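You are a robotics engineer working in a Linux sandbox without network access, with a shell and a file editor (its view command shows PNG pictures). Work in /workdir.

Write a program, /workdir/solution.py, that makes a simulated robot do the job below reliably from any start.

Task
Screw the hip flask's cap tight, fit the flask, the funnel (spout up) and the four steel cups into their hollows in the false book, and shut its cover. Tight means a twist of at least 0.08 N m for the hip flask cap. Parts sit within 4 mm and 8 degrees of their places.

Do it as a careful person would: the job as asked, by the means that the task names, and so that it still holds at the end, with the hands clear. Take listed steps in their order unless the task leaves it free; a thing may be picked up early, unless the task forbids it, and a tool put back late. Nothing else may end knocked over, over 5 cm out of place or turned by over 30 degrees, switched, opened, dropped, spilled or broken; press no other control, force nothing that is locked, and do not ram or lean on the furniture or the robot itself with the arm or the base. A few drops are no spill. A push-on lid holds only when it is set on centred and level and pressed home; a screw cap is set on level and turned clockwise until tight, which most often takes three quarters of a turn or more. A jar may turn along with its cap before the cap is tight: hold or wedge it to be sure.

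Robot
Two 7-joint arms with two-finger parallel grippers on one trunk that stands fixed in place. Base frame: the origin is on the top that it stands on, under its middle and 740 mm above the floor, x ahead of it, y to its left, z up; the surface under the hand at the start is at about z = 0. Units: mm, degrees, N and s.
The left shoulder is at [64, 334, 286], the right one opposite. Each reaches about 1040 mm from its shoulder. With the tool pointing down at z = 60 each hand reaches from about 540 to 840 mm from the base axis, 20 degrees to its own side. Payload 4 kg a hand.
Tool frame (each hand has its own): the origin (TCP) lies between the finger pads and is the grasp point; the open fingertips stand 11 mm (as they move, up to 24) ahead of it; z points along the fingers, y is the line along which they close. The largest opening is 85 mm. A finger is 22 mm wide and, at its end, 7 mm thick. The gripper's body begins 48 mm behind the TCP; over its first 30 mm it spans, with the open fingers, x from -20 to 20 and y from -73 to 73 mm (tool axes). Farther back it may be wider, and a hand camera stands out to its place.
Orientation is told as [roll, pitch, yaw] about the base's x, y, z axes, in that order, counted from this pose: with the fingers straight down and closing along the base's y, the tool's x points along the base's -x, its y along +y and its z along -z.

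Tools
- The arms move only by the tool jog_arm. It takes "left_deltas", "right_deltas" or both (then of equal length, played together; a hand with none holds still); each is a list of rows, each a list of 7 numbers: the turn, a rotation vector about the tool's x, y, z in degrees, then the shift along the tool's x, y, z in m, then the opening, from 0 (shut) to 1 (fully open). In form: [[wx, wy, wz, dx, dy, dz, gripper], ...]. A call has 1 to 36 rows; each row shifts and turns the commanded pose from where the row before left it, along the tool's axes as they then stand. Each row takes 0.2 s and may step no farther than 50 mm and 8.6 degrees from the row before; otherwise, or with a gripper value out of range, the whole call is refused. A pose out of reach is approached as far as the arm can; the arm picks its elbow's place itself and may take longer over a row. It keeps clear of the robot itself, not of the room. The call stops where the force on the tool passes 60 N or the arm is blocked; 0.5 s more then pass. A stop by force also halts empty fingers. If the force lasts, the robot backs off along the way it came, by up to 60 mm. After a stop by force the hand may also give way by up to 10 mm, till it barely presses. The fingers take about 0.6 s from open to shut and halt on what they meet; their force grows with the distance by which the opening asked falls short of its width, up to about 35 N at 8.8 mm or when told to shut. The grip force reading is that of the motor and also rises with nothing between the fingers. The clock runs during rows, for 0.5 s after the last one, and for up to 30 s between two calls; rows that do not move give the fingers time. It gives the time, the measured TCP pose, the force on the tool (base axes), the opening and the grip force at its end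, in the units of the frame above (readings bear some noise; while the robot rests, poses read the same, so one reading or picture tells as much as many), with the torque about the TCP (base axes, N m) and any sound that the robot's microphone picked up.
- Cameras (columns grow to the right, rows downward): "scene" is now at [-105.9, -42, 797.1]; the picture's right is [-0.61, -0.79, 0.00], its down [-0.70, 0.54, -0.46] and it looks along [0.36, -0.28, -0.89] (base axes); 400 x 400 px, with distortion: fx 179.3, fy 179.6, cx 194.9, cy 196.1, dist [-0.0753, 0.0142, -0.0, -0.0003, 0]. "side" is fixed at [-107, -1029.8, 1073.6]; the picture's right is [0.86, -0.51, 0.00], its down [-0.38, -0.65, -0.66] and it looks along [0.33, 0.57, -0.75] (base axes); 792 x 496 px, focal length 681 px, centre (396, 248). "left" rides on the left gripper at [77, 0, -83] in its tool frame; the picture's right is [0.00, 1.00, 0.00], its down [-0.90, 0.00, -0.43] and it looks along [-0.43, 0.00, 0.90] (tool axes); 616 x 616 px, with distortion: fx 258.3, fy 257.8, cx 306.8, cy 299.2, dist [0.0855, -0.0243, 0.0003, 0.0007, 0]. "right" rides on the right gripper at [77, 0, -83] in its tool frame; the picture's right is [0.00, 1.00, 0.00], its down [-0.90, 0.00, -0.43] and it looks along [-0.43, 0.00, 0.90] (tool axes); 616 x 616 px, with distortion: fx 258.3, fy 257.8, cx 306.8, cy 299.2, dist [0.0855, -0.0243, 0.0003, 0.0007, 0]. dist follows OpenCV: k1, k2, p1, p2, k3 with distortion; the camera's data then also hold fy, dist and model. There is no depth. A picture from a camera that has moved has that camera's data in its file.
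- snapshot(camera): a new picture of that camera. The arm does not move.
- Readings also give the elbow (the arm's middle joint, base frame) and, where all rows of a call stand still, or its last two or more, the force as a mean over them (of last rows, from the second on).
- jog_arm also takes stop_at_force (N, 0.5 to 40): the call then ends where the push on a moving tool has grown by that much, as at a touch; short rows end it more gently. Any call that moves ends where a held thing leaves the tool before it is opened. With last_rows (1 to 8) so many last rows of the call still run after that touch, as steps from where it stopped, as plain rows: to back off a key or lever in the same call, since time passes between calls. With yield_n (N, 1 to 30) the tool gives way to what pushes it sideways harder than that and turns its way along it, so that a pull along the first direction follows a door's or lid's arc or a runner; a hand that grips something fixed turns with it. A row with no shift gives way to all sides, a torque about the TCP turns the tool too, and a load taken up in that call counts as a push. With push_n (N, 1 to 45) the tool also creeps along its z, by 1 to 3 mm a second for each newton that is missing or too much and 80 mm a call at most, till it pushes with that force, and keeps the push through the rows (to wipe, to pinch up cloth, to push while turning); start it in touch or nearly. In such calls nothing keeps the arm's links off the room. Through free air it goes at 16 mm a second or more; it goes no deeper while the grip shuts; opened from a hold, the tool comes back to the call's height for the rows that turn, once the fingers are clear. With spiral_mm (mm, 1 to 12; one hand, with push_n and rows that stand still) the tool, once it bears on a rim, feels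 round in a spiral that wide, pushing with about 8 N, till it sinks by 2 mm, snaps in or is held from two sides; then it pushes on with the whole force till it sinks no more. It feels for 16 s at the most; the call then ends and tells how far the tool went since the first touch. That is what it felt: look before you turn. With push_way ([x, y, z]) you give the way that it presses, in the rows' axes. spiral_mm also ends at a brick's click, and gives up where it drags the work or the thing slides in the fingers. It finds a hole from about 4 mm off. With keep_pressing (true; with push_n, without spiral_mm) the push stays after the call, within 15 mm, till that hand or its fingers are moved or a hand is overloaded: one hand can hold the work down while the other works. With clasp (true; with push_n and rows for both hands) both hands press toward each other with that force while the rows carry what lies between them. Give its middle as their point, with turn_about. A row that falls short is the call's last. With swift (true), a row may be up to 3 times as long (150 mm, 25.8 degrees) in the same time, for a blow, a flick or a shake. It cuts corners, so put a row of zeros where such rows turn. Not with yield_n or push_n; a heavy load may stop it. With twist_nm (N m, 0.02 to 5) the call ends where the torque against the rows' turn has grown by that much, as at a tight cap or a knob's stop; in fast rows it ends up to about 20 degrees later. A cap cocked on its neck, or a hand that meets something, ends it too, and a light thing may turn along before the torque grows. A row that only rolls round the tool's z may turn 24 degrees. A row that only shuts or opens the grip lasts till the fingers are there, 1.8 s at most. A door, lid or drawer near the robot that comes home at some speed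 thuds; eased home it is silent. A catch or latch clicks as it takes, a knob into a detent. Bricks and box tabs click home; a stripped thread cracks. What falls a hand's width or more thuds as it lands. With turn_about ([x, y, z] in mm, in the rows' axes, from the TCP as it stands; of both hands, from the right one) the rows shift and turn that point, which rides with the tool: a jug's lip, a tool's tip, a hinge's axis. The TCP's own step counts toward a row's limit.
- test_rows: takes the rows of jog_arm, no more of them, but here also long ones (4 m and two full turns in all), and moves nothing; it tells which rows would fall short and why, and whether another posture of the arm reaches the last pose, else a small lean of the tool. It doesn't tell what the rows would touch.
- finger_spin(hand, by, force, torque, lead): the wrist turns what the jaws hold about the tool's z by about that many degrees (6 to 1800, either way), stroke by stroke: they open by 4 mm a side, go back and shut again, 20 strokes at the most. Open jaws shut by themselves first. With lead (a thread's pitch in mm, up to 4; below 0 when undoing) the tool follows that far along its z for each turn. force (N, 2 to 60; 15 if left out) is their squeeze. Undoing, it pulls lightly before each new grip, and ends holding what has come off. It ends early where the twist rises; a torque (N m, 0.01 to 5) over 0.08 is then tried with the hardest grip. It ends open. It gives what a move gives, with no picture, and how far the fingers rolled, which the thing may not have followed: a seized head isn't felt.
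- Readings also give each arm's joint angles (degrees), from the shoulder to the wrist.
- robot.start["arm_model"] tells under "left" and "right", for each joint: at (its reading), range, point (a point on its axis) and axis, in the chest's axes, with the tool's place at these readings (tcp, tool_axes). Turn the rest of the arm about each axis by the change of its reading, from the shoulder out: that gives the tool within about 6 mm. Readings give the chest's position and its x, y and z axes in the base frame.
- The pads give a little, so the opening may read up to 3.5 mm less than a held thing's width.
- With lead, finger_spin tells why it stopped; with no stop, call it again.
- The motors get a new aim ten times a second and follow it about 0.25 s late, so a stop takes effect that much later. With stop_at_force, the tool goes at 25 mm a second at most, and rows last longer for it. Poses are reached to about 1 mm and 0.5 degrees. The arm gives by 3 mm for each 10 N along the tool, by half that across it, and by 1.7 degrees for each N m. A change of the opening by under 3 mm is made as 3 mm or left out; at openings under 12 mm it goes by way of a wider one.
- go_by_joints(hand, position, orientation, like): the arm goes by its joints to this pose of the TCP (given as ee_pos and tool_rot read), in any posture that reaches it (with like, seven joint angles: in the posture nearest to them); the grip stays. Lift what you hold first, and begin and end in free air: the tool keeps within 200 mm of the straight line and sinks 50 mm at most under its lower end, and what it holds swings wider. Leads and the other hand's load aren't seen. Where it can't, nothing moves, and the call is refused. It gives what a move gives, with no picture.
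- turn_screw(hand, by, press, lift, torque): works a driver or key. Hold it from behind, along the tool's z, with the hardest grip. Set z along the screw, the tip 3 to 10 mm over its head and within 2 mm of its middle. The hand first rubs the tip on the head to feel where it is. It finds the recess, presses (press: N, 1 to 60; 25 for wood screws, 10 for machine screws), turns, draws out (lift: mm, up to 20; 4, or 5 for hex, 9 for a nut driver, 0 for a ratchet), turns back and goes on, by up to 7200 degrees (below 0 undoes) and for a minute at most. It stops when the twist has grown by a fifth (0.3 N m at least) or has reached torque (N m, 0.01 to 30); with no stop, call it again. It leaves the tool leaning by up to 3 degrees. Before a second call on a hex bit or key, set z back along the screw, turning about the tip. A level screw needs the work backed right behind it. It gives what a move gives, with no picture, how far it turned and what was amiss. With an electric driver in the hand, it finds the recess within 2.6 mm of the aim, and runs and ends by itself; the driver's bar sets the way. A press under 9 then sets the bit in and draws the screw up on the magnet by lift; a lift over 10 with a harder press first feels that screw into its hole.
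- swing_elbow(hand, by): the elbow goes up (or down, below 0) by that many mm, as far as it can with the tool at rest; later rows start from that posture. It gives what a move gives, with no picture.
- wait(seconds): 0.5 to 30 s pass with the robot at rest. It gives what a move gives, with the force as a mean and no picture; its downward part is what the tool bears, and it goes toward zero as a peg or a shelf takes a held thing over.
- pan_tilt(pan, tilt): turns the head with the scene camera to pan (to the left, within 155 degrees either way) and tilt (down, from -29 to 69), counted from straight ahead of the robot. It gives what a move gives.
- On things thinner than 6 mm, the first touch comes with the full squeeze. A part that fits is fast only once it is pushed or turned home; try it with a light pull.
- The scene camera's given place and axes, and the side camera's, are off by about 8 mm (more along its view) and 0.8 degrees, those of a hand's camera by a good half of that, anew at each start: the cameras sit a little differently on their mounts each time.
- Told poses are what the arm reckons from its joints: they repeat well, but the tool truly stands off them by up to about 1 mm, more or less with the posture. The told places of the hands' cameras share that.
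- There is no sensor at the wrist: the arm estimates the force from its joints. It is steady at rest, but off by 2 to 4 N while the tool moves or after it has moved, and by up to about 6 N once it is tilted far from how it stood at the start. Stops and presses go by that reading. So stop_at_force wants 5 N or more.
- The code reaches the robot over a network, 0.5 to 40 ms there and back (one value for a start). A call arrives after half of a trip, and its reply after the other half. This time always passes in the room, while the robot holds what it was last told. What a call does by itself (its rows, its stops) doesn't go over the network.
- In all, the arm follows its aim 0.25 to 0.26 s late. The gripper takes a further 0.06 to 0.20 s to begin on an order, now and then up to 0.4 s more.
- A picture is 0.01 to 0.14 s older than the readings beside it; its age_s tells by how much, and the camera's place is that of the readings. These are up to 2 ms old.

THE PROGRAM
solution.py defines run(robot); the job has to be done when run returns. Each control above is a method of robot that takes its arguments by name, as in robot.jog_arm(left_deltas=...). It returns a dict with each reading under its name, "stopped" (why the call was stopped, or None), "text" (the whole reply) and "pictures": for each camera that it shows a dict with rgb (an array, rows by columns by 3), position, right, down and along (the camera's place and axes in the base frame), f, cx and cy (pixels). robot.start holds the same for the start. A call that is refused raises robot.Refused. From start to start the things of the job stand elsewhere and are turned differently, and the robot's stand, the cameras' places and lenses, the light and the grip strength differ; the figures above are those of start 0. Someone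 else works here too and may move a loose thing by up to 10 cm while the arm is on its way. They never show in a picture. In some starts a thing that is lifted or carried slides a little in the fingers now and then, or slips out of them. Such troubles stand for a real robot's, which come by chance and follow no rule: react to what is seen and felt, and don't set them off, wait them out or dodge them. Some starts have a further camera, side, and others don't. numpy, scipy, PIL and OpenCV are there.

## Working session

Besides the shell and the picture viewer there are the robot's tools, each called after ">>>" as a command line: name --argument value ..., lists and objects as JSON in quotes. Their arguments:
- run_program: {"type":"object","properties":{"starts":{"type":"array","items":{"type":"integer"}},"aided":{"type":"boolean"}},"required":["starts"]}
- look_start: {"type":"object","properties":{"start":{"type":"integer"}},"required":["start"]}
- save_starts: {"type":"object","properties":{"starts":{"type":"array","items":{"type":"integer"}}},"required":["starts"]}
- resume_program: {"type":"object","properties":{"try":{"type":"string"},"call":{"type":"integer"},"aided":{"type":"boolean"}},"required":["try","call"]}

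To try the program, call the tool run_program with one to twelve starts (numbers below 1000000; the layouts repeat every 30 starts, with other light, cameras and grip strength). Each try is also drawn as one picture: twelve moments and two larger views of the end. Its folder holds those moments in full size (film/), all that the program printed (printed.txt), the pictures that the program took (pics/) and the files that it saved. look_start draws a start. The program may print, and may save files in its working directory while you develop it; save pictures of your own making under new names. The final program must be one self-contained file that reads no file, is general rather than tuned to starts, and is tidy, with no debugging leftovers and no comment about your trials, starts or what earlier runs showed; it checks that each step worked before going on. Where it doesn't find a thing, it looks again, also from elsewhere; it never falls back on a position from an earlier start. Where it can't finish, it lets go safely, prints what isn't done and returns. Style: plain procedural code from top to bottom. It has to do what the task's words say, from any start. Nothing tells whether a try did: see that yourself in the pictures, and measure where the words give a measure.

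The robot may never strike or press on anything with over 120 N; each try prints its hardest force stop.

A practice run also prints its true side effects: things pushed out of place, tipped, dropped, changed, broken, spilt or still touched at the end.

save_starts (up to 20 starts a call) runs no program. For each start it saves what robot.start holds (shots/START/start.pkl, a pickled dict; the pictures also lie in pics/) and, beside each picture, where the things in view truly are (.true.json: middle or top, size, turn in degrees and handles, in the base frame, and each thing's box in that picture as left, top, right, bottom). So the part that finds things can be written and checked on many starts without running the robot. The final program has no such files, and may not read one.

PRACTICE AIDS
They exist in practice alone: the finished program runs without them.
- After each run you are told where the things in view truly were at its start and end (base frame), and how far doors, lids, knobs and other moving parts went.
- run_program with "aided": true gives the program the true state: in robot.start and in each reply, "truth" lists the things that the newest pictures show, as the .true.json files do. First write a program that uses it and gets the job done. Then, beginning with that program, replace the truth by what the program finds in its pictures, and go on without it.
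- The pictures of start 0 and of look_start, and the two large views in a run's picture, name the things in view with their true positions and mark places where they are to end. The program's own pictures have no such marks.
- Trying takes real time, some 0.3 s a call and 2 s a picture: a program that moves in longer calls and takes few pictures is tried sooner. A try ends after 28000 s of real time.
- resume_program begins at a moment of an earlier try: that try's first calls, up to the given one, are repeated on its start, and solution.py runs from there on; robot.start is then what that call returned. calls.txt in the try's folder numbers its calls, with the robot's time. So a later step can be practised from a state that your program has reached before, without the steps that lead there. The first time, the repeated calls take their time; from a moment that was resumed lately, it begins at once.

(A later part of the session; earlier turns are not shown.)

```bash
cd /workdir && cat src/00_head.py src/10_geom.py src/20_motion.py
```

```text
"""Screw the cap on a hip flask, pack flask, funnel and cups into a false book and shut it.

Lengths are in mm and angles in degrees. A pose is a 4 x 4 matrix; most functions also take stacks of them.
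"""
from itertools import product
from types import SimpleNamespace as Record

import cv2
import numpy as np
from scipy import ndimage
from scipy.spatial.transform import Rotation

OTHER = {"left": "right", "right": "left"}
UP = np.array([0.0, 0.0, 1.0])

# The arms, planned with the elbow straight up: base turn, shoulder, elbow, forearm roll, wrist bend, hand roll.
UPPER_ARM, FOREARM, HAND_LENGTH = 420.8, 314.3, 309.5
JOINT_SIGNS = {"left": np.array([-1, 1, 1, 1, 1, 1, 1]), "right": np.array([1, 1, -1, 1, -1, 1, -1])}
JOINT_LOW = np.array([-168, -60, 14, -160, -111, -163])
JOINT_HIGH = np.array([168, 120, 142, 160, 111, 163])
FULL_OPENING = 85.0
CAMERA_PLACE = np.array([77.0, 0.0, -83.0])

WORK_LENGTH = 1200.0

# The book, in its own frame: origin under its middle, x from the hinge to the fore edge.
WALL_TOP, INSERT_TOP, LINING_TOP, HOLLOW_FLOOR = 47.0, 18.0, 7.6, 6.2
HINGE = np.array([-90.0, 0.0, 49.0])
COVER_WIDTH, COVER_OPEN, COVER_UPRIGHT, COVER_AJAR = 180.0, 150.0, 91.0, 3.5
CUP_HOLLOWS = [(47.0, y) for y in (-81.0, -27.0, 27.0, 81.0)]
FUNNEL_HOLLOW, FLASK_HOLLOW = (-29.0, 76.0), (-29.0, -42.4)

# What is known of the robot and the room. It is filled in by run().
W = Record()


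class Trouble(Exception):
    """A step did not work out."""


# ---------------------------------------------------------------- poses

def unit(v):
    return v / np.maximum(np.linalg.norm(v, axis=-1, keepdims=True), 1e-9)


def length(v):
    return np.linalg.norm(v, axis=-1)


def wrap(angle):
    return (angle + 180) % 360 - 180


def frame(place, axes=np.eye(3)):
    place = np.asarray(place, float)
    pose = np.zeros(np.broadcast_shapes(place.shape[:-1], axes.shape[:-2]) + (4, 4))
    pose[..., :3, :3], pose[..., :3, 3], pose[..., 3, 3] = axes, place, 1
    return pose


def shift(x=0.0, y=0.0, z=0.0):
    return frame(np.stack(np.broadcast_arrays(x, y, z), -1))


def turn(axis, angle):
    i, j = {"x": (1, 2), "y": (2, 0), "z": (0, 1)}[axis]
    pose = shift(np.zeros(np.shape(angle)))
    c, s = np.cos(np.radians(angle)), np.sin(np.radians(angle))
    pose[..., i, i], pose[..., i, j], pose[..., j, i], pose[..., j, j] = c, -s, s, c
    return pose


def nudge(step):
    """The pose of a shift (first three numbers) and a rotation vector (last three)."""
    step = np.asarray(step, float)
    return frame(step[..., :3], Rotation.from_rotvec(step[..., 3:], degrees=True).as_matrix())


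def inverse(pose):
    axes = np.swapaxes(pose[..., :3, :3], -1, -2)
    return frame(-(axes @ pose[..., :3, 3:])[..., 0], axes)


def step_between(a, b):
    """The step for nudge() that leads from pose a to pose b, in the axes of a."""
    change = inverse(a) @ b
    return np.concatenate([change[..., :3, 3], Rotation.from_matrix(change[..., :3, :3]).as_rotvec(degrees=True)], -1)


def apply(pose, points):
    points = np.asarray(points, float)
    moved = np.atleast_2d(points) @ np.swapaxes(pose[..., :3, :3], -1, -2) + pose[..., None, :3, 3]
    return moved[..., 0, :] if points.ndim == 1 else moved


def pointing(place, z, y):
    """A pose with the given z axis and its y axis as near to y as can be."""
    z = unit(np.asarray(z, float))
    x = unit(np.cross(y, z))
    return frame(place, np.stack(np.broadcast_arrays(x, np.cross(z, x), z), -1))


def angle_between(a, b):
    return np.degrees(np.arccos(np.clip(np.sum(unit(a) * unit(b), -1), -1, 1)))


def combinations(*choices):
    return [grid.ravel() for grid in np.meshgrid(*choices, indexing="ij")]


def hand_down(yaw=0.0, tilt=0.0):
    """The tool pointing down, its camera on the side away from the heading yaw, leant about the closing line."""
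    return turn("z", yaw) @ turn("y", 180 + np.asarray(tilt))


# ---------------------------------------------------------------- the arms

def tool_pose(hand):
    axes = Rotation.from_euler("xyz", W.reading[hand + "_tool_rot"], degrees=True).as_matrix()
    return frame(W.reading[hand + "_ee_pos"], axes) @ hand_down()


def elbow_frame(hand, joints):
    return frame(W.shoulder[hand]) @ turn("z", joints[..., 0]) @ turn("y", joints[..., 1]) @ shift(z=UPPER_ARM)


def forward(hand, joints):
    wrist = elbow_frame(hand, joints) @ turn("y", joints[..., 2]) @ shift(z=FOREARM) @ turn("z", joints[..., 3])
    return wrist @ turn("y", joints[..., 4]) @ turn("z", joints[..., 5] + 180) @ shift(z=HAND_LENGTH)


def solve(hand, pose, roll=None):
    """The joints for a pose. Of the two wrist postures, the one with the forearm's roll nearer to roll is taken."""
    wrist = pose[..., :3, 3] - HAND_LENGTH * pose[..., :3, 2] - W.shoulder[hand]
    bend = np.arccos(np.clip((length(wrist) ** 2 - UPPER_ARM ** 2 - FOREARM ** 2) / (2 * UPPER_ARM * FOREARM), -1, 1))
    lean = np.arctan2(length(wrist[..., :2]), wrist[..., 2])
    lean = lean - np.arctan2(FOREARM * np.sin(bend), UPPER_ARM + FOREARM * np.cos(bend))
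    arm = np.degrees(np.stack([np.arctan2(wrist[..., 1], wrist[..., 0]), lean, bend], -1))
    rest = turn("y", -arm[..., 1] - arm[..., 2]) @ turn("z", -arm[..., 0]) @ pose @ turn("z", 180)
    plain = np.degrees(np.stack([np.arctan2(rest[..., 1, 2], rest[..., 0, 2]), np.arccos(np.clip(rest[..., 2, 2], -1, 1)),
                                 np.arctan2(rest[..., 2, 1], -rest[..., 2, 0])], -1))
    flip = np.abs(plain[..., 0]) > 115 if roll is None else np.abs(wrap(plain[..., 0] - roll)) > 90
    return np.concatenate([arm, np.where(flip[..., None], wrap(plain * [1, -1, 1] + [180, 0, 180]), plain)], -1)


def in_range(joints):
    return np.all((joints >= JOINT_LOW) & (joints <= JOINT_HIGH), -1)


def follow(hand, poses):
    """The joints for a run of poses without a change of the wrist's posture, and whether the arm can do that."""
    joints = solve(hand, poses, solve(hand, poses[..., :1, :, :])[..., 3])
    return joints, in_range(joints).all(-1) & (np.abs(np.diff(joints, axis=-2)).max((-1, -2)) < 45)


def joints_now(hand):
    read = np.delete(JOINT_SIGNS[hand] * W.reading[hand + "_joint angles"], 2)
    return read + wrap(solve(hand, W.aim[hand], read[3]) - read)


def strain(joints):
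    """A cost for postures near a joint's end or with the wrist nearly straight."""
    room = np.minimum(joints - JOINT_LOW, JOINT_HIGH - joints)
    return np.sum(np.clip(1 - room / 12, 0, 1), -1) + np.clip(1 - np.abs(joints[..., 4]) / 25, 0, 1) * 2


def effort(a, b):
    """About how many seconds the way between two postures takes."""
    return np.max(np.abs(a - b) / [30, 25, 30, 40, 40, 45], -1)


def fingertip(opening):
    """How far the fingertips stand ahead of the TCP."""
    return np.sqrt(57.5 ** 2 - (opening / 2 - 5.7) ** 2) - 33.0


def hand_spheres(opening):
    """The gripper, its camera and the wrist as rows of x, y, z, radius in the tool frame."""
    half, tip = opening / 2, fingertip(opening)
    knuckle = np.array([45 + 0.4 * half, -60 - 0.62 * half])
    side = [(x, half + 3.6, tip - z, 3.7) for x in (-8, 0, 8) for z in (3.2, 10, 18, 26, 34)]
    side += [(x, half + y, tip - z, r) for x in (-7, 7) for y, z, r in ((7.5, 26, 5.5), (7.5, 37, 6.5), (18, 45, 7), (25.5, 51, 7))]
    side += [(x, half + 7.5, tip - 44.5, 7) for x in (-13, 13)]
    side += [(x, half / 2 + 10, tip / 2 - 61, 9) for x in (-11, 11)]
    side += [(0, *(knuckle + share * ([half + 25.5, tip - 51] - knuckle)), 12) for share in (0, 0.35, 0.7)]
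    side += [(x, 20, -82, 20) for x in (-14, 14)] + [(52, 24, -178, 26)]
    middle = [(0, 0, -112, 43), (0, 0, -150, 42), (0, 0, -190, 45), (0, 0, -230, 46), (0, 0, -270, 50),
              (0, 0, -HAND_LENGTH, 58), (82, 0, -95, 21), (55, 0, -105, 16)]
    return np.vstack([side, np.multiply(side, [1, -1, 1, 1]), middle])


# ---------------------------------------------------------------- obstacles

def solid(pose, half, corner=0.0, name=""):
    """A box about the pose's origin whose edges along z are rounded; a cylinder is a box that is all corner."""
    return Record(inverse=inverse(pose), half=np.array(half, float), corner=corner, name=name)


def block(pose, x, y, z, corner=0.0, name=""):
    spans = np.array([x, y, z], float)
    return solid(pose @ frame(spans.mean(1)), np.ptp(spans, axis=1) / 2, corner, name)


def rod(a, b, radius, name=""):
    a, b = np.asarray(a, float), np.asarray(b, float)
    return solid(pointing((a + b) / 2, b - a, [0.31, 0.87, 0.38]), (radius, radius, length(b - a) / 2), radius, name)


def distance_to(body, points):
    over = np.abs(points @ body.inverse[:3, :3].T + body.inverse[:3, 3]) - body.half
    x, y, z = over[..., 0] + body.corner, over[..., 1] + body.corner, over[..., 2]
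    flat = np.hypot(np.maximum(x, 0), np.maximum(y, 0)) + np.minimum(np.maximum(x, y), 0) - body.corner
    return np.hypot(np.maximum(flat, 0), np.maximum(z, 0)) + np.minimum(np.maximum(flat, z), 0)


def hidden(viewer, points, bodies, margin=0.0):
    """Which points have one of the bodies, grown by the margin, between them and the viewer."""
    viewer, points = np.broadcast_arrays(viewer, np.atleast_2d(points))
    result = np.zeros(points.shape[:-1], bool)
    for body in bodies:
        start = apply(body.inverse, viewer)
        way = apply(body.inverse, points) - start + 1e-9
        reach = (body.half + margin) / np.abs(way)
        enter, leave = np.max(-start / way - reach, -1).clip(0), np.min(-start / way + reach, -1).clip(None, 1)
        hit = enter < leave
        if body.corner and hit.any():
            shares = np.linspace(enter[hit], leave[hit], 7)[1:-1, :, None]
            hit[hit] = distance_to(body, viewer[hit] + shares * (points[hit] - viewer[hit])).min(0) < margin
        result |= hit
    return result


def cover_frame(angle):
    """The frame of the cover: origin on the hinge, x toward the free edge, z out of the outer face."""
    return W.book @ frame(HINGE) @ turn("y", -np.asarray(angle))


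def book_solids(cover=True):
    if W.book is None:
        return []
    walls = [((-90, -77), (-119, 119)), ((77, 87), (-119, 119)), ((-85, 87), (-119, -110)), ((-85, 87), (110, 119))]
    bodies = [block(W.book, x, y, (0, WALL_TOP), name="book") for x, y in walls]
    bodies.append(block(W.book, (-90, 90), (-122, 122), (0, 5), name="book"))
    if cover:
        bodies.append(block(cover_frame(W.cover), (0, COVER_WIDTH), (-122, 122), (-3, 3), name="cover"))
    return bodies


def stand_solids():
    """The parts of the robot that never move."""
    bodies = [rod((0, 0, 0), (0, 0, 90), 48, "trunk"), block(np.eye(4), (-110, 78), (-30, 30), (80, 125), 12, "trunk"),
              rod((0, 0, 110), (-170, 0, 760), 24, "trunk"), solid(frame(W.head), (110, 110, 90), 110, "head")]
    for shoulder in W.shoulder.values():
        bodies += [rod(shoulder * [1, 1, 0], shoulder, 48, "foot"), rod(shoulder - 100 * UP, shoulder + 55 * UP, 70, "foot")]
    return bodies


def arm_solids(hand, joints=None):
    """An arm in a posture, or else as it now stands."""
    pose, elbow = tool_pose(hand), np.array(W.reading[hand + "_elbow"])
    if joints is not None:
        pose, elbow = forward(hand, joints), elbow_frame(hand, joints)[:3, 3]
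    wrist, half = apply(pose, (0, 0, -HAND_LENGTH)), W.reading[hand + "_width"] / 2
    return [rod(W.shoulder[hand], elbow, 62, "arm"), rod(elbow, wrist, 58, "arm"),
            solid(frame(elbow), (70, 70, 60), 70, "arm"), solid(frame(wrist), (62, 62, 58), 62, "arm"),
            block(pose, (-46, 46), (-46, 46), (-HAND_LENGTH, -63), 46, "arm"),
            block(pose, (30, 78), (-50, 50), (-205, -150), 20, "arm"), block(pose, (30, 100), (-16, 16), (-120, -75), 0, "arm"),
            block(pose, (-20, 20), (-58 - 0.36 * half, 58 + 0.36 * half), (-100, -15), 0, "arm"),
            block(pose, (-11, 11), (-half - 12, half + 12), (-20, fingertip(2 * half)), 0, "arm")]


def obstacles(hand, without=(), cover=True, other_arm=True):
    """All that the hand has to keep clear of, but for the things named."""
    bodies = book_solids(cover) + stand_solids() + W.walls + W.clutter
    if W.book is not None:
        bodies += [block(W.book, (-77, 77), y, (0, INSERT_TOP), name="insert") for y in ((-110, -60), (-24, 110))]
    if other_arm:
        bodies += arm_solids(OTHER[hand])
    for thing in W.things:
        if thing is not W.held[hand] and not any(thing is other for other in without):
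            bodies += thing_solids(thing)
    return bodies


def gaps(centres, radii, bodies):
    """For each set of spheres, the least distance to the bodies, less the berth that each sort of body is given."""
    least = np.full(centres.shape[:-2], 60.0)
    middle = (centres.min(-2) + centres.max(-2)) / 2
    extent = np.max(length(centres - middle[..., None, :]) + radii, -1)
    for body in bodies:
        berth = {"wall": 15, "arm": 12, "trunk": 8, "foot": 12, "clutter": 8}.get(body.name, 0)
        near = distance_to(body, middle) - extent - berth < least
        if near.any():
            least[near] = np.minimum(least[near], np.min(distance_to(body, centres[near]) - radii, -1) - berth)
    return least


def clearance(hand, joints, opening, bodies, load=None):
    """How far the arm, in each of the postures, stays from the bodies. Touching the table counts as a clash too."""
    pose, elbow = forward(hand, joints), elbow_frame(hand, joints)[:, None, :3, 3]
    spheres = hand_spheres(opening) if load is None else np.vstack([hand_spheres(opening), load])
    centres = apply(pose, spheres[:, :3])
    over_table = np.min(centres[..., 2] - spheres[:, 3] * np.where(spheres[:, 3] > 6, 1.15, 1), -1)
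    least = np.minimum(gaps(centres, spheres[:, 3], bodies), np.where(over_table < 1.2, over_table - 1.2, 60))
    shares = np.linspace(0, 0.8, 5)[:, None]
    links = np.concatenate([elbow + shares * (apply(pose, [(0, 0, -HAND_LENGTH)]) - elbow),
                            elbow + shares[1:4] * (W.shoulder[hand] - elbow)], 1)
    return np.minimum(least, gaps(links, 70.0, [body for body in bodies if body.name not in ("foot", "unseen")]))


# ---------------------------------------------------------------- moving

def rows_along(start, poses, opening, stride):
    """Rows for jog_arm that lead in straight lines from start through the poses."""
    rows = []
    for pose in poses:
        step = step_between(start, pose)
        count = int(np.ceil(max(length(step[:3]) / stride, length(step[3:]) / 8.4, 1e-6)))
        stations = nudge(np.linspace(0, 1, count + 1)[:, None] * step)
        for part in step_between(stations[:-1], stations[1:]):
            rows.append([*part[3:].tolist(), *(part[:3] / 1000).tolist(), float(opening / FULL_OPENING)])
        start = pose
    return rows


def take_reading(hand, reply):
    """Keep a reply's readings. Gives why the call fell short, if it did."""
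    W.reading = reply
    why = reply["stopped"] or next((key + ": " + str(reply[key]) for key in reply if "out of reach" in key), None)
    if why:
        W.aim[hand] = tool_pose(hand)
    if W.held[hand] is not None:
        W.held[hand].pose = tool_pose(hand) @ inverse(W.held[hand].grip)
    for side, thing in W.held.items():
        if thing is not None and reply[side + "_width"] < W.grip[side].width - 6:
            lose(thing, "has slipped out of the fingers")
    return why


def jog(hand, poses, stride=45.0, rest=0, **options):
    """Move through the poses and stand still for some rows. Gives why the move fell short, if it did."""
    poses = list(poses) + [poses[-1]] * rest
    rows = rows_along(W.aim[hand], poses, W.opening[hand], stride)
    W.aim[hand] = poses[-1]
    for first in range(0, len(rows), 36):
        why = take_reading(hand, W.robot.jog_arm(**{hand + "_deltas": rows[first:first + 36]}, **options))
        if why:
            return why
    return None


def move(hand, poses, stride=45.0, rest=0, **options):
    why = jog(hand, poses, stride, rest, **options)
    if why:
        raise Trouble(f"the {hand} hand did not get there: {why}")


def correct(hand):
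    """Have the next move make up for how far the joints have stuck short of their aim."""
    W.aim[hand] = W.aim[hand] @ nudge(step_between(W.aim[hand], tool_pose(hand)) * [0.8, 0.8, 0.8, 0.5, 0.5, 0.5])


def set_opening(hand, opening):
    """Open or shut the fingers. Gives the width that they then have."""
    W.opening[hand] = float(np.clip(opening, 0, FULL_OPENING))
    jog(hand, [W.aim[hand]], rest=1)
    return W.reading[hand + "_width"]


def robot_accepts(hand, poses):
    """Whether the robot itself reckons that it gets through the poses."""
    poses = np.array(poses)[np.unique(np.linspace(len(poses) - 1, 0, 34).round().astype(int))]
    steps = step_between(np.concatenate([W.aim[hand][None], poses[:-1]]), poses)
    rows = [[*step[3:].tolist(), *(step[:3] / 1000).tolist(), float(W.opening[hand] / FULL_OPENING)] for step in steps]
    try:
        return "fall short" not in W.robot.test_rows(**{hand + "_deltas": rows})["text"]
    except W.robot.Refused:
        return False


def joint_line(hand, a, b):
    """Postures on the straight way from a to b, one for each row of a move."""
    fine = np.linspace(a, b, 9)
    poses = forward(hand, fine)
    steps = step_between(poses[:-1], poses[1:])
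    count = max(8 * length(steps[:, :3]).max() / 42, 8 * length(steps[:, 3:]).max() / 8, effort(a, b) * 4, 1)
    return np.linspace(a, b, int(np.ceil(count)) + 1)[1:]


def raised(hand, joints, height, radius, upright=False):
    """A posture like the given one with the hand up at a height and the wrist within a radius of the arm's foot."""
    pose = forward(hand, joints)
    pose[2, 3] = max(pose[2, 3], height)
    if upright:
        pose = shift(*W.shoulder[hand][:2]) @ turn("z", joints[0]) @ shift(radius, 0, height) @ hand_down(180 - joints[5])
    wrist = apply(pose, (0, 0, -HAND_LENGTH)) - W.shoulder[hand]
    far = np.sqrt(max(715.0 ** 2 - wrist[2] ** 2, 1))
    out = length(wrist[:2])
    pose[:2, 3] += unit(wrist[:2]) * (min(out, far, radius) - out)
    joints = joints + wrap(solve(hand, pose, 0 if upright else joints[3]) - joints)
    return np.clip(joints, JOINT_LOW, JOINT_HIGH)


def way_through(hand, stops):
    return np.vstack([joint_line(hand, a, b) for a, b in zip(stops, stops[1:]) if effort(a, b) > 1e-3] or [stops[-1]])


def detour(start, goal, margin_of):
    """Stops between two postures, found by growing a tree of random clear steps from each till the two can be joined."""
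    dice, trees = W.dice, ([[start]], [[goal]])
    for count in range(240):
        own, other = trees[count % 2], trees[1 - count % 2]
        wish = np.clip(dice.normal(start + dice.random() * (goal - start), (25, 25, 25, 30, 30, 40)), JOINT_LOW, JOINT_HIGH)
        branch = min(own, key=lambda stops: effort(stops[-1], wish))
        stop = branch[-1] + (wish - branch[-1]) / max(effort(branch[-1], wish) / 0.8, 1)
        if margin_of([branch[-1], stop]) >= 0:
            own.append(branch + [stop])
            rest = min(other, key=lambda stops: effort(stops[-1], stop))
            if margin_of([stop, rest[-1]]) >= 0:
                stops = (own[-1] + rest[::-1])[::1 - 2 * (count % 2)]
                for i in range(len(stops) - 2, 0, -1):
                    if margin_of([stops[i - 1], stops[i + 1]]) >= 0:
                        del stops[i]
                return stops
    return None


def clear_ways(hand, goal, patient):
    """Runs of postures that lead to the goal clear of everything, the lowest path first."""
    start, bodies, opening = joints_now(hand), obstacles(hand), min(W.reading[hand + "_width"], FULL_OPENING)
    load = None if W.held[hand] is None else load_spheres(W.held[hand])
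    at_ends = clearance(hand, np.array([start, goal]), opening, bodies, load)
    ends = forward(hand, np.array([start, goal]))[:, :3, 3]

    def margin_of(stops):
        way = way_through(hand, stops)
        before = np.vstack([stops[0], way[:-1]])
        tested = np.vstack([before + share * (way - before) for share in (0.33, 0.67, 1)])
        places = forward(hand, tested)[:, :3, 3]
        wanted = np.minimum(22, np.min(at_ends - 2 + 0.12 * length(places[:, None] - ends), 1))
        room = clearance(hand, tested, opening, bodies, load)
        astray = (places[:, 2] < min(ends[:, 2].min() - 8, 70)) | (inland(places) < min(inland(ends).min() - 80, -250))
        return np.min(np.where((room < np.minimum(wanted, 3)) | astray, -99, room - wanted))

    routes = [[(height, 999)] for height in (0, 130, 180, 240, 320)] + [[(240, 330)], [(320, 330)]]
    routes += [[(first, 999), (height, 185, True)] for height in (200, 330) for first in (130, height)]
    narrow = []
    for route in routes:
        stops = [start, *(raised(hand, start, *leg) for leg in route), *(raised(hand, goal, *leg) for leg in route[::-1]), goal]
        margin = margin_of(stops)
        if margin >= 0:
            yield way_through(hand, stops)
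        elif margin > -8:
            narrow.append((margin, stops))
    for _, stops in sorted(narrow, key=lambda route: -route[0]):
        yield way_through(hand, stops)
    stops = detour(start, goal, margin_of) if patient else None
    if stops:
        yield way_through(hand, stops)


def go_by_joints(hand, joints):
    """Go to exactly this posture. Tells whether the robot agreed to."""
    pose = forward(hand, joints)
    angles = Rotation.from_matrix((pose @ inverse(hand_down()))[:3, :3]).as_euler("xyz", degrees=True)
    try:
        reply = W.robot.go_by_joints(hand=hand, position=pose[:3, 3].tolist(), orientation=angles.tolist(),
                                     like=(JOINT_SIGNS[hand] * np.insert(joints, 2, 0)).tolist())
    except W.robot.Refused:
        return False
    W.aim[hand] = pose
    why = take_reading(hand, reply)
    if why:
        raise Trouble(f"the {hand} arm did not get into its posture: {why}")
    return True


def tidy_elbow(hand, slack=70.0):
    """Bring the elbow back up to where the plans expect it."""
    if length(elbow_frame(hand, joints_now(hand))[:3, 3] - W.reading[hand + "_elbow"]) > slack:
        W.reading = W.robot.swing_elbow(hand=hand, by=300)


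def try_travel(hand, goal, patient=True):
    """Go through free air to a posture. Tells whether there was a way.

    Rows leave the elbow free to stray, so with the elbow near the wall the arm goes by its joints, in short hops.
    """
    for way in clear_ways(hand, goal, patient):
        if robot_accepts(hand, forward(hand, way)):
            near_wall = distance_to(W.walls[0], elbow_frame(hand, way)[:, :3, 3]).min() < 270
            for part in np.array_split(way, int(np.ceil(len(way) / (8 if near_wall else 30)))):
                if not (near_wall and go_by_joints(hand, part[-1])):
                    move(hand, forward(hand, part), 49.0, rest=1)
                    tidy_elbow(hand)
            return True
        tidy_elbow(hand, 30)
    return False


def travel(hand, goal):
    if not in_range(goal) or not try_travel(hand, goal):
        raise Trouble(f"there is no clear way for the {hand} hand")
```

```bash
cd /workdir && cat src/30_cam.py src/40_book.py src/45_things.py
```

```text
# ---------------------------------------------------------------- pictures

def make_view(name, picture):
    """A picture with its camera, its colours on a log scale and the pixels that the camera's own gripper takes up."""
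    rgb = np.asarray(picture["rgb"])
    axes = np.array([picture["right"], picture["down"], picture["along"]]).T
    view = Record(name=name, rgb=rgb, told=frame(picture["position"], Rotation.from_matrix(axes).as_matrix()),
                  focal=np.array([picture["f"], picture.get("fy", picture["f"])]),
                  centre=np.array([picture["cx"], picture["cy"]]), dist=picture.get("dist", np.zeros(5)),
                  blind=np.zeros(rgb.shape[:2], np.uint8), cover=W.cover, fields={})
    view.colour = np.log(rgb.astype(np.float32) + 16) @ np.float32([[1 / 3, 1, 1], [1 / 3, 0, -1], [1 / 3, -1, 0]])
    view.screens = [body for hand in OTHER for body in arm_solids(hand)[:3 if hand == name else None]]
    view.screens += [body for body in stand_solids() if body.name != "head"] + book_solids()
    view.things = [body for thing in W.things for body in thing_solids(thing)]
    if name in OTHER:
        view.tool = tool_pose(name)
        spheres = hand_spheres(W.reading[name + "_width"])
        spheres = spheres[(spheres[:, 2] > -100) & (spheres[:, 0] < 30)]
        centres = apply(view.tool, spheres[:, :3])
        sizes = (spheres[:, 3] + 3) * view.focal[0] / np.maximum(apply(inverse(camera(view)), centres)[:, 2], 30)
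        for pixel, size in zip(project(view, centres), sizes):
            cv2.circle(view.blind, pixel.round().astype(int).tolist(), int(size), 1, -1)
        view.blind[int(project(view, apply(view.tool, (20, 0, -51)))[1]):] = 1
    return view


def snapshot(name):
    return make_view(name, W.robot.snapshot(camera=name)["pictures"][name])


def camera(view):
    return view.told @ W.mount[view.name] if view.name in W.mount else view.told


def eye(view):
    return camera(view)[:3, 3]


def project(view, points, pose=None):
    pose = camera(view) if pose is None else pose
    local = (points - pose[:3, 3]) @ pose[:3, :3]
    depth = np.maximum(local[..., 2], 1.0)
    x, y = local[..., 0] / depth, local[..., 1] / depth
    k1, k2, p1, p2, k3 = view.dist
    r = np.minimum(x * x + y * y, 3.0)
    scale = 1 + r * (k1 + r * (k2 + r * k3)) + np.clip(2 * p1 * y + 2 * p2 * x, -0.1, 0.1)
    return np.stack([x * scale + p2 * r, y * scale + p1 * r], -1) * view.focal + view.centre


def sample(image, pixels):
    """The image's values at the pixels, which may lie between the grid's points."""
    flat = np.clip(pixels, -9, 9999).reshape(-1, 2).astype(np.float32)
    sheet = np.pad(flat, ((0, 256 - len(flat) % 256), (0, 0))).reshape(-1, 256, 2)
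    values = cv2.remap(image, sheet, None, cv2.INTER_LINEAR, borderMode=cv2.BORDER_REPLICATE)
    return values.reshape((-1,) + image.shape[2:])[:len(flat)].reshape(pixels.shape[:-1] + image.shape[2:])


def in_sight(view, points, bodies=(), margin=0.0):
    pixels = project(view, points)
    inside = np.all((pixels > 4) & (pixels < np.array(view.rgb.shape[1::-1]) - 5), -1) & (sample(view.blind, pixels) == 0)
    inside[inside] = ~hidden(eye(view), points[inside], bodies, margin)
    return inside


def grid_points(pose, x, y, pitch, z=0.0):
    """Points of a level plane in the pose's frame, indexed by x and then y."""
    across = np.meshgrid(np.arange(*x, pitch), np.arange(*y, pitch), [float(z)], indexing="ij")
    return apply(pose, np.stack(across, -1)[:, :, 0])


# ---------------------------------------------------------------- the table

def grain_heading(views):
    """The heading of the wood's grain under the cameras. It runs roughly along the table."""
    votes = np.zeros(360)
    for view in views:
        points = grid_points(shift(*eye(view)[:2]), (-350, 350), (-350, 350), 2)
        shade = sample(view.colour, project(view, points))[..., 0]
        slope = ndimage.gaussian_filter(shade, 1, order=(1, 0)) + 1j * ndimage.gaussian_filter(shade, 1, order=(0, 1))
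        streak = ndimage.gaussian_filter(-slope ** 2 / (np.abs(slope) ** 2 + 1e-6), 8)[in_sight(view, points)]
        votes += np.histogram(np.angle(streak, deg=True), 360, (-180, 180), weights=np.abs(streak) ** 2)[0]
    return (np.argmax(ndimage.gaussian_filter1d(votes, 4, mode="wrap")) - 179.5) / 2


def table_edge(views, heading, known, breadth):
    """How clearly, and how far out along a heading, the wood's warm colour ends beyond the places known to be on it."""
    pitch, start = 6, apply(turn("z", -heading), known)[:, 0].max() + 10
    points = grid_points(turn("z", heading), (start, start + 1100), breadth, pitch)
    scores = []
    for view in views:
        visible = in_sight(view, points, view.screens + book_solids())
        warmth = sample(view.colour, project(view, points))[..., 1]
        drop = np.ma.array(warmth[:-3] - warmth[3:], mask=~(visible[:-3] & visible[3:]))
        scores.append(np.ma.median(drop, 1).filled(0) * np.minimum(drop.count(1) * pitch / 400, 1))
    score = np.max(scores, 0)
    first = np.argmax((score > 0.6 * score.max()) & (score == ndimage.maximum_filter1d(score, 7)))
    return score[first], start + (first + 1.5) * pitch if score.max() > 0.1 else start + 300


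def find_table(views):
    """Find the end of the table on which the book lies, and fence off the wall and the table's other end.

    The table's frame has x along its length and y toward the far side, where the wall is.
    """
    feet = np.array(list(W.shoulder.values()))
    W.grain = grain_heading([view for view in views if view.name in OTHER])
    views = [view for view in views if view.name == "scene"]
    sides = {heading: [table_edge(views, heading + side, feet, (-800, 800)) for side in (-90, 90)]
             for heading in W.grain + np.arange(-8, 9)}
    heading = max(sides, key=lambda key: sides[key][0][0] + sides[key][1][0])
    (_, near), (_, far) = sides[heading]
    if near > far:
        heading, near, far = heading + 180, far, near
    corners = apply(W.book, [(x, y, 0) for x in (-90, 90) for y in (-122, 122)])
    W.table, W.table_y = turn("z", heading), (-near, far)
    way = np.sign(apply(inverse(W.table), W.book[:3, 3])[0])
    end = table_edge(views, heading + 90 - 90 * way, corners, np.sort(way * np.array(W.table_y)))[1]
    start = min(end - WORK_LENGTH, -110)
    W.table_x, unseen = np.sort([way * start, way * end]), np.sort([way * (start - 110), way * -2000])
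    W.walls = [block(W.table, (-3000, 3000), (far + 10, far + 900), (-700, 2000), name="wall"),
               block(W.table, unseen, (-near, far), (0, 290), name="unseen")]


def inland(points):
    """How far the points lie inside the edges of the table."""
    x, y = np.moveaxis(apply(inverse(W.table), points)[..., :2], -1, 0)
    return np.min([x - W.table_x[0], W.table_x[1] - x, y - W.table_y[0], W.table_y[1] - y], 0)


# ---------------------------------------------------------------- finding the book

def polygon_edge(corners, z, spacing):
    """Points along an anticlockwise outline, and the direction into it at each."""
    points, inward = [], []
    corners = np.c_[corners, np.full(len(corners), z)]
    for a, b in zip(corners, np.roll(corners, -1, 0)):
        side = np.linspace(a + 4 * unit(b - a), b - 4 * unit(b - a), int(length(b - a) / spacing) + 1)
        points += list(side)
        inward += [np.cross(UP, unit(b - a))] * len(side)
    return np.array(points), np.array(inward)


def circle_edge(x, y, radius, z):
    inward = turn("z", np.arange(0, 360, 20))[:, :3, 0]
    return (x, y, z) - radius * inward, inward


def book_edges(viewer):
    """The book's clear edges as seen from a place in its frame: points, and the direction to their brighter side."""
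    flask = np.array([(-30, -90.6), (30, -90.6), (30, 6.1), (12, 6.1), (12, 28.9), (-12, 28.9), (-12, 6.1), (-30, 6.1)]) - (29, 0)
    inner = [(-76.8, -109.8), (76.8, -109.8), (76.8, 109.8), (-76.8, 109.8)]
    edges = [(*polygon_edge([(-85, -119), (87, -119), (87, 119), (-85, 119)], WALL_TOP, 9), 1, 0),
             (*polygon_edge(inner, WALL_TOP, 9), -1, 0), (*polygon_edge(inner, INSERT_TOP, 9), -1, 1)]
    for z, radius, facing in ((INSERT_TOP, 16.2, -1), (LINING_TOP, 15.9, 1)):
        edges += [(*circle_edge(x, y, radius, z), 1, facing) for x, y in CUP_HOLLOWS]
        edges.append((*polygon_edge(flask, z, 6), 1, facing))
    found = []
    for points, inward, brighter, facing in edges:
        sight = unit(viewer - points)
        at_top = points + sight * (WALL_TOP - points[:, 2:]) / sight[:, 2:]
        notch = (points[:, 0] < 20) & (np.abs(points[:, 1] + 42) < 23)
        keep = (facing * np.sum(sight * inward, 1) > 0.12) & np.all(np.abs(at_top[:, :2]) < (73, 106), 1) & ~notch
        found.append(np.c_[points, brighter * inward][keep | (facing == 0)])
    return np.hsplit(np.vstack(found), 2)


def spot_book(view):
    """The book's rough pose, from its pattern of dark insert and yellow hollows, and how well that matches."""
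    pitch, span = 5, (-1000, 1001)
    points = grid_points(np.eye(4), (-300, 1001), span, pitch, INSERT_TOP)
    colour = sample(view.colour, project(view, points))
    warmth = np.where(in_sight(view, points), colour[..., 1], np.median(view.colour[..., 1])).astype(np.float32)
    best = -1.0, None
    for yaw in range(0, 360, 6):
        x, y = np.moveaxis(grid_points(turn("z", -yaw), (-150, 151), (-150, 151), pitch)[..., :2], -1, 0)
        yellow = (np.abs(x + 29) < np.where(y < 6, 30, 12)) & (np.abs(y + 31) < 60)
        for hollow in CUP_HOLLOWS + [FUNNEL_HOLLOW]:
            yellow |= np.hypot(x - hollow[0], y - hollow[1]) < 16
        pattern = np.where(yellow, 1.5, np.where((np.abs(x) < 74) & (np.abs(y) < 107), -1.0, 0.0)).astype(np.float32)
        match = cv2.matchTemplate(warmth, cv2.GaussianBlur(pattern, (0, 0), 0.8), cv2.TM_CCOEFF_NORMED)
        i, j = np.unravel_index(np.argmax(match), match.shape)
        if match[i, j] > best[0]:
            best = match[i, j], shift(*points[i + 30, j + 30, :2]) @ turn("z", yaw)
    return best


def edge_normals(view, points, along, toward):
    """Where points of an edge lie in the picture, and the direction across it there, to the side that toward names."""
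    pixels = project(view, points)
    normals = unit((project(view, points + 0.1 * along) - pixels)[..., ::-1] * (1, -1))
    side = np.sum((project(view, points + 0.1 * toward) - pixels) * normals, -1, keepdims=True)
    return pixels, np.where(side < 0, -normals, normals)


def match_book_edges(view, book, reach):
    """Look up to reach pixels across each expected edge for the real one."""
    points, brighter = book_edges(apply(inverse(book), eye(view)))
    keep = in_sight(view, apply(book, points), [body for body in view.screens + view.things if body.name != "book"], 1.5)
    points, brighter = points[keep], brighter[keep] @ book[:3, :3].T
    pixels, normals = edge_normals(view, apply(book, points), np.cross(UP, brighter), brighter)
    offsets = np.arange(-reach - 0.75, reach + 0.8, 0.125)
    green = cv2.GaussianBlur(view.rgb[..., 1].astype(np.float32), (0, 0), 0.6)
    profile = sample(green, pixels[:, None] + offsets[:, None] * normals[:, None])
    rise = ndimage.gaussian_filter1d(profile[:, 12:] - profile[:, :-12], 3, axis=1, mode="nearest")
    peak = np.argmax(rise, 1)
    found = (np.max(rise, 1) > 4) & (peak > 0) & (peak < rise.shape[1] - 1)
    return points[found], (pixels + offsets[peak + 6, None] * normals)[found], normals[found], len(points)


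def fit_book(views, book, reaches=(16, 12, 10, 8, 6, 4, 3, 2, 2), calibrate=None):
    """Fit the book's pose to the pictures and, if a hand is named, how that hand's camera sits on its mount.

    Gives the pose, the number of edge points that agree with it and their share of those in sight.
    """
    spread = np.array([30, 30, 20] + ([4, 4, 12, 0.4, 0.4, 0.4] if calibrate else []))
    for reach in reaches:
        matches = [match_book_edges(view, book, reach) for view in views]
        mount = step_between(np.eye(4), W.mount[calibrate]) if calibrate else np.zeros(0)

        def misses(x):
            moved = book @ shift(*x[:2]) @ turn("z", x[2])
            return np.concatenate([
                np.sum((project(view, apply(moved, points), view.told @ nudge(x[3:]) if view.name == calibrate else None)
                        - pixels) * normals, -1) for view, (points, pixels, normals, _) in zip(views, matches)])

        x = np.r_[0.0, 0.0, 0.0, mount]
        for _ in range(4):
            miss = misses(x)
            slope = np.stack([misses(x + 0.01 * axis) - miss for axis in np.eye(len(x))], 1) / 0.01
            weighted = slope.T / ((0.3 * reach) ** 2 + 2 * miss ** 2)
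            x = x - np.linalg.solve(weighted @ slope + np.diag(spread ** -2.0), weighted @ miss + x / spread ** 2)
        agreeing = int(np.sum(np.abs(misses(x)) < 0.8))
        book = book @ shift(*x[:2]) @ turn("z", x[2])
        if calibrate:
            W.mount[calibrate] = nudge(x[3:])
    return book, agreeing, agreeing / max(sum(match[3] for match in matches), 1)


# ---------------------------------------------------------------- the things

def part(profile, core=(0.0, 0.0), lines=None):
    """A solid about the z axis: the rectangle of half sizes core, grown at each height of the profile by its radius.

    lines are the heights and radii at which an edge shows, if not those of the profile.
    """
    return Record(profile=np.array(profile, float), core=np.array(core), lines=profile if lines is None else lines)


NECK_TOP, CAP_SEAT, CAP_HEIGHT, PITCH = 106.0, 95.8, 15.0, 2.0
FLASK_BODY = part([(0, 5), (94.4, 5)], (23.8, 4.8), [(0, 5), (15.8, 5), (77.6, 5), (94.4, 5)])
SHAPES = {
    "cup": [part([(0, 13.2), (37, 18.6)], lines=[(0, 13.2), (37, 17.6)])],
    "funnel": [part([(0, 19.2), (8.6, 19.2), (23.4, 4.4), (37.8, 4.4)], lines=[(0, 19.2), (8.6, 19.2), (23.4, 4.4), (37.8, 2.8)])],
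    "cap": [part([(0, 9.2), (CAP_HEIGHT, 9.2)], lines=[(0, 7.4), (0, 9.2), (CAP_HEIGHT, 8.6)])],
    "flask": [FLASK_BODY, part([(94.4, 6.3), (NECK_TOP, 6.3)], lines=[(94.4, 6.3), (NECK_TOP, 6.3), (NECK_TOP, 4.8)])],
    "capped flask": [FLASK_BODY, part([(CAP_SEAT, 9.2), (CAP_SEAT + CAP_HEIGHT, 9.2)])],
}
PARTS = ["flask", "cap", "funnel"] + ["cup"] * 4

# The ways in which each thing can rest on a level top, with its middle over the origin. The first is upright.
MIDDLE = {"cup": 18.5, "funnel": 13.0, "cap": 7.5, "flask": 47.0, "capped flask": 47.0}
LEANS = {"cup": (0, 180, 82.5), "funnel": (0, 116.5), "cap": (0, 180, 90), "flask": (0, 90), "capped flask": (0, 90)}


def new_thing(kind, pose, views=()):
    """While a thing is held, grip is the tool's pose in its frame, and first_grip what that was when the fingers shut.

    hollow is its pose in the book once it is packed.
    """
    return Record(kind=kind, pose=pose, views=list(views), grip=None, first_grip=None, slides=0, hollow=None)


def middle_of(thing):
    return apply(thing.pose, (0, 0, MIDDLE[thing.kind]))


def ring(core, radius, spacing):
    """Points round a rounded rectangle at z = 0, and the outward direction at each."""
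    points, normals = [], []
    count = max(round(1.6 * radius / spacing), 1)
    for quarter in range(4):
        out = turn("z", 90 * (quarter + (np.arange(count) + 0.5) / count))[:, :3, 0]
        corner = np.sign(out[0]) * (*core, 0)
        side, back = turn("z", 90 * quarter)[:3, :2].T * [[1], [-1]]
        along = np.arange(spacing / 2, 2 * core[1 - quarter % 2], spacing)[:, None]
        points += [corner + radius * out, corner + radius * side + along * back]
        normals += [out, side + 0 * along]
    return np.vstack(points), np.vstack(normals)


def hull_points(kind):
    return np.vstack([ring(p.core, radius, 3.0)[0] + z * UP for p in SHAPES[kind] for z, radius in p.profile])


def resting(kind, lean):
    pose = turn("x", lean) @ shift(z=-MIDDLE[kind])
    return shift(z=-apply(pose, hull_points(kind))[:, 2].min()) @ pose


def inside(kind, points):
    result = np.zeros(points.shape[:-1], bool)
    for p in SHAPES[kind]:
        radius = np.interp(points[..., 2], *p.profile.T, left=-1, right=-1)
        result |= length(np.maximum(np.abs(points[..., :2]) - p.core, 0)) < radius - 0.1
    return result


def thing_solids(thing, pose=None):
    bodies = []
    for p in SHAPES[thing.kind]:
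        for (low, a), (high, b) in zip(p.profile, p.profile[1:]):
            radius = max(a, b) if abs(a - b) < 6 else (a + b) / 2
            bodies.append(solid((thing.pose if pose is None else pose) @ shift(z=(low + high) / 2),
                                (*(p.core + radius), (high - low) / 2), radius, "thing"))
    return bodies


def thing_spheres(kind):
    """Small spheres along a thing's rims, as rows of x, y, z, radius."""
    rims = [ring(p.core, radius - 3, 11.0)[0] + np.clip(z, 4.5, p.profile[-1, 0] - 3) * UP
            for p in SHAPES[kind] for z, radius in p.profile]
    return np.pad(np.vstack(rims), ((0, 0), (0, 1)), constant_values=3.0)


def load_spheres(thing):
    """A held thing's spheres in the tool frame."""
    spheres = thing_spheres(thing.kind)
    return np.c_[apply(inverse(thing.grip), spheres[:, :3]), spheres[:, 3]]


def outline(kind, viewer, spacing=3.5):
    """The edges of a thing that show from a place in its frame: points, and the edge's direction at each."""
    points, along = [], []
    for p in SHAPES[kind]:
        gap = spacing * (2 if p.core.any() else 0.6 if kind == "cap" else 1)
        for z, radius in p.lines:
            around, out = ring(p.core, radius, gap)
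            points.append(around + z * UP)
            along.append(np.cross(UP, out))
        out = turn("z", np.arange(1.5, 360, 3))[:, :3, 0]
        rims = [np.sign(out) * (*p.core, 0) + radius * out + z * UP for z, radius in p.profile]
        for low, high in zip(rims, rims[1:]):
            facing = np.sum(np.cross(np.cross(UP, out), high - low) * (viewer - low), 1) > 0
            for i in np.flatnonzero(facing != np.roll(facing, 1)):
                shares = np.arange(gap / 2, length(high[i] - low[i]), gap)[:, None]
                points.append(low[i] + shares * unit(high[i] - low[i]))
                along.append(unit(high[i] - low[i]) + 0 * shares)
    points, along = np.vstack(points), np.vstack(along)
    on_the_way = points + unit(viewer - points) * np.array([1, 2.5, 5, 9, 14, 20, 28, 40])[:, None, None]
    shows = ~inside(kind, on_the_way).any(0)
    if kind == "cup" and length(viewer) < 170 and viewer[2] > 45:
        # From close by, the cup's floor shows through its mouth.
        floor, out = ring((0, 0), 11.9, spacing)
        at_mouth = floor + (viewer - floor) * 35.5 / (viewer[2] - 1.5)
        points, along = np.vstack([points, floor + 1.5 * UP]), np.vstack([along, np.cross(UP, out)])
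        shows = np.r_[shows, length(at_mouth[:, :2]) < 16.5]
    return points[shows], along[shows]
```

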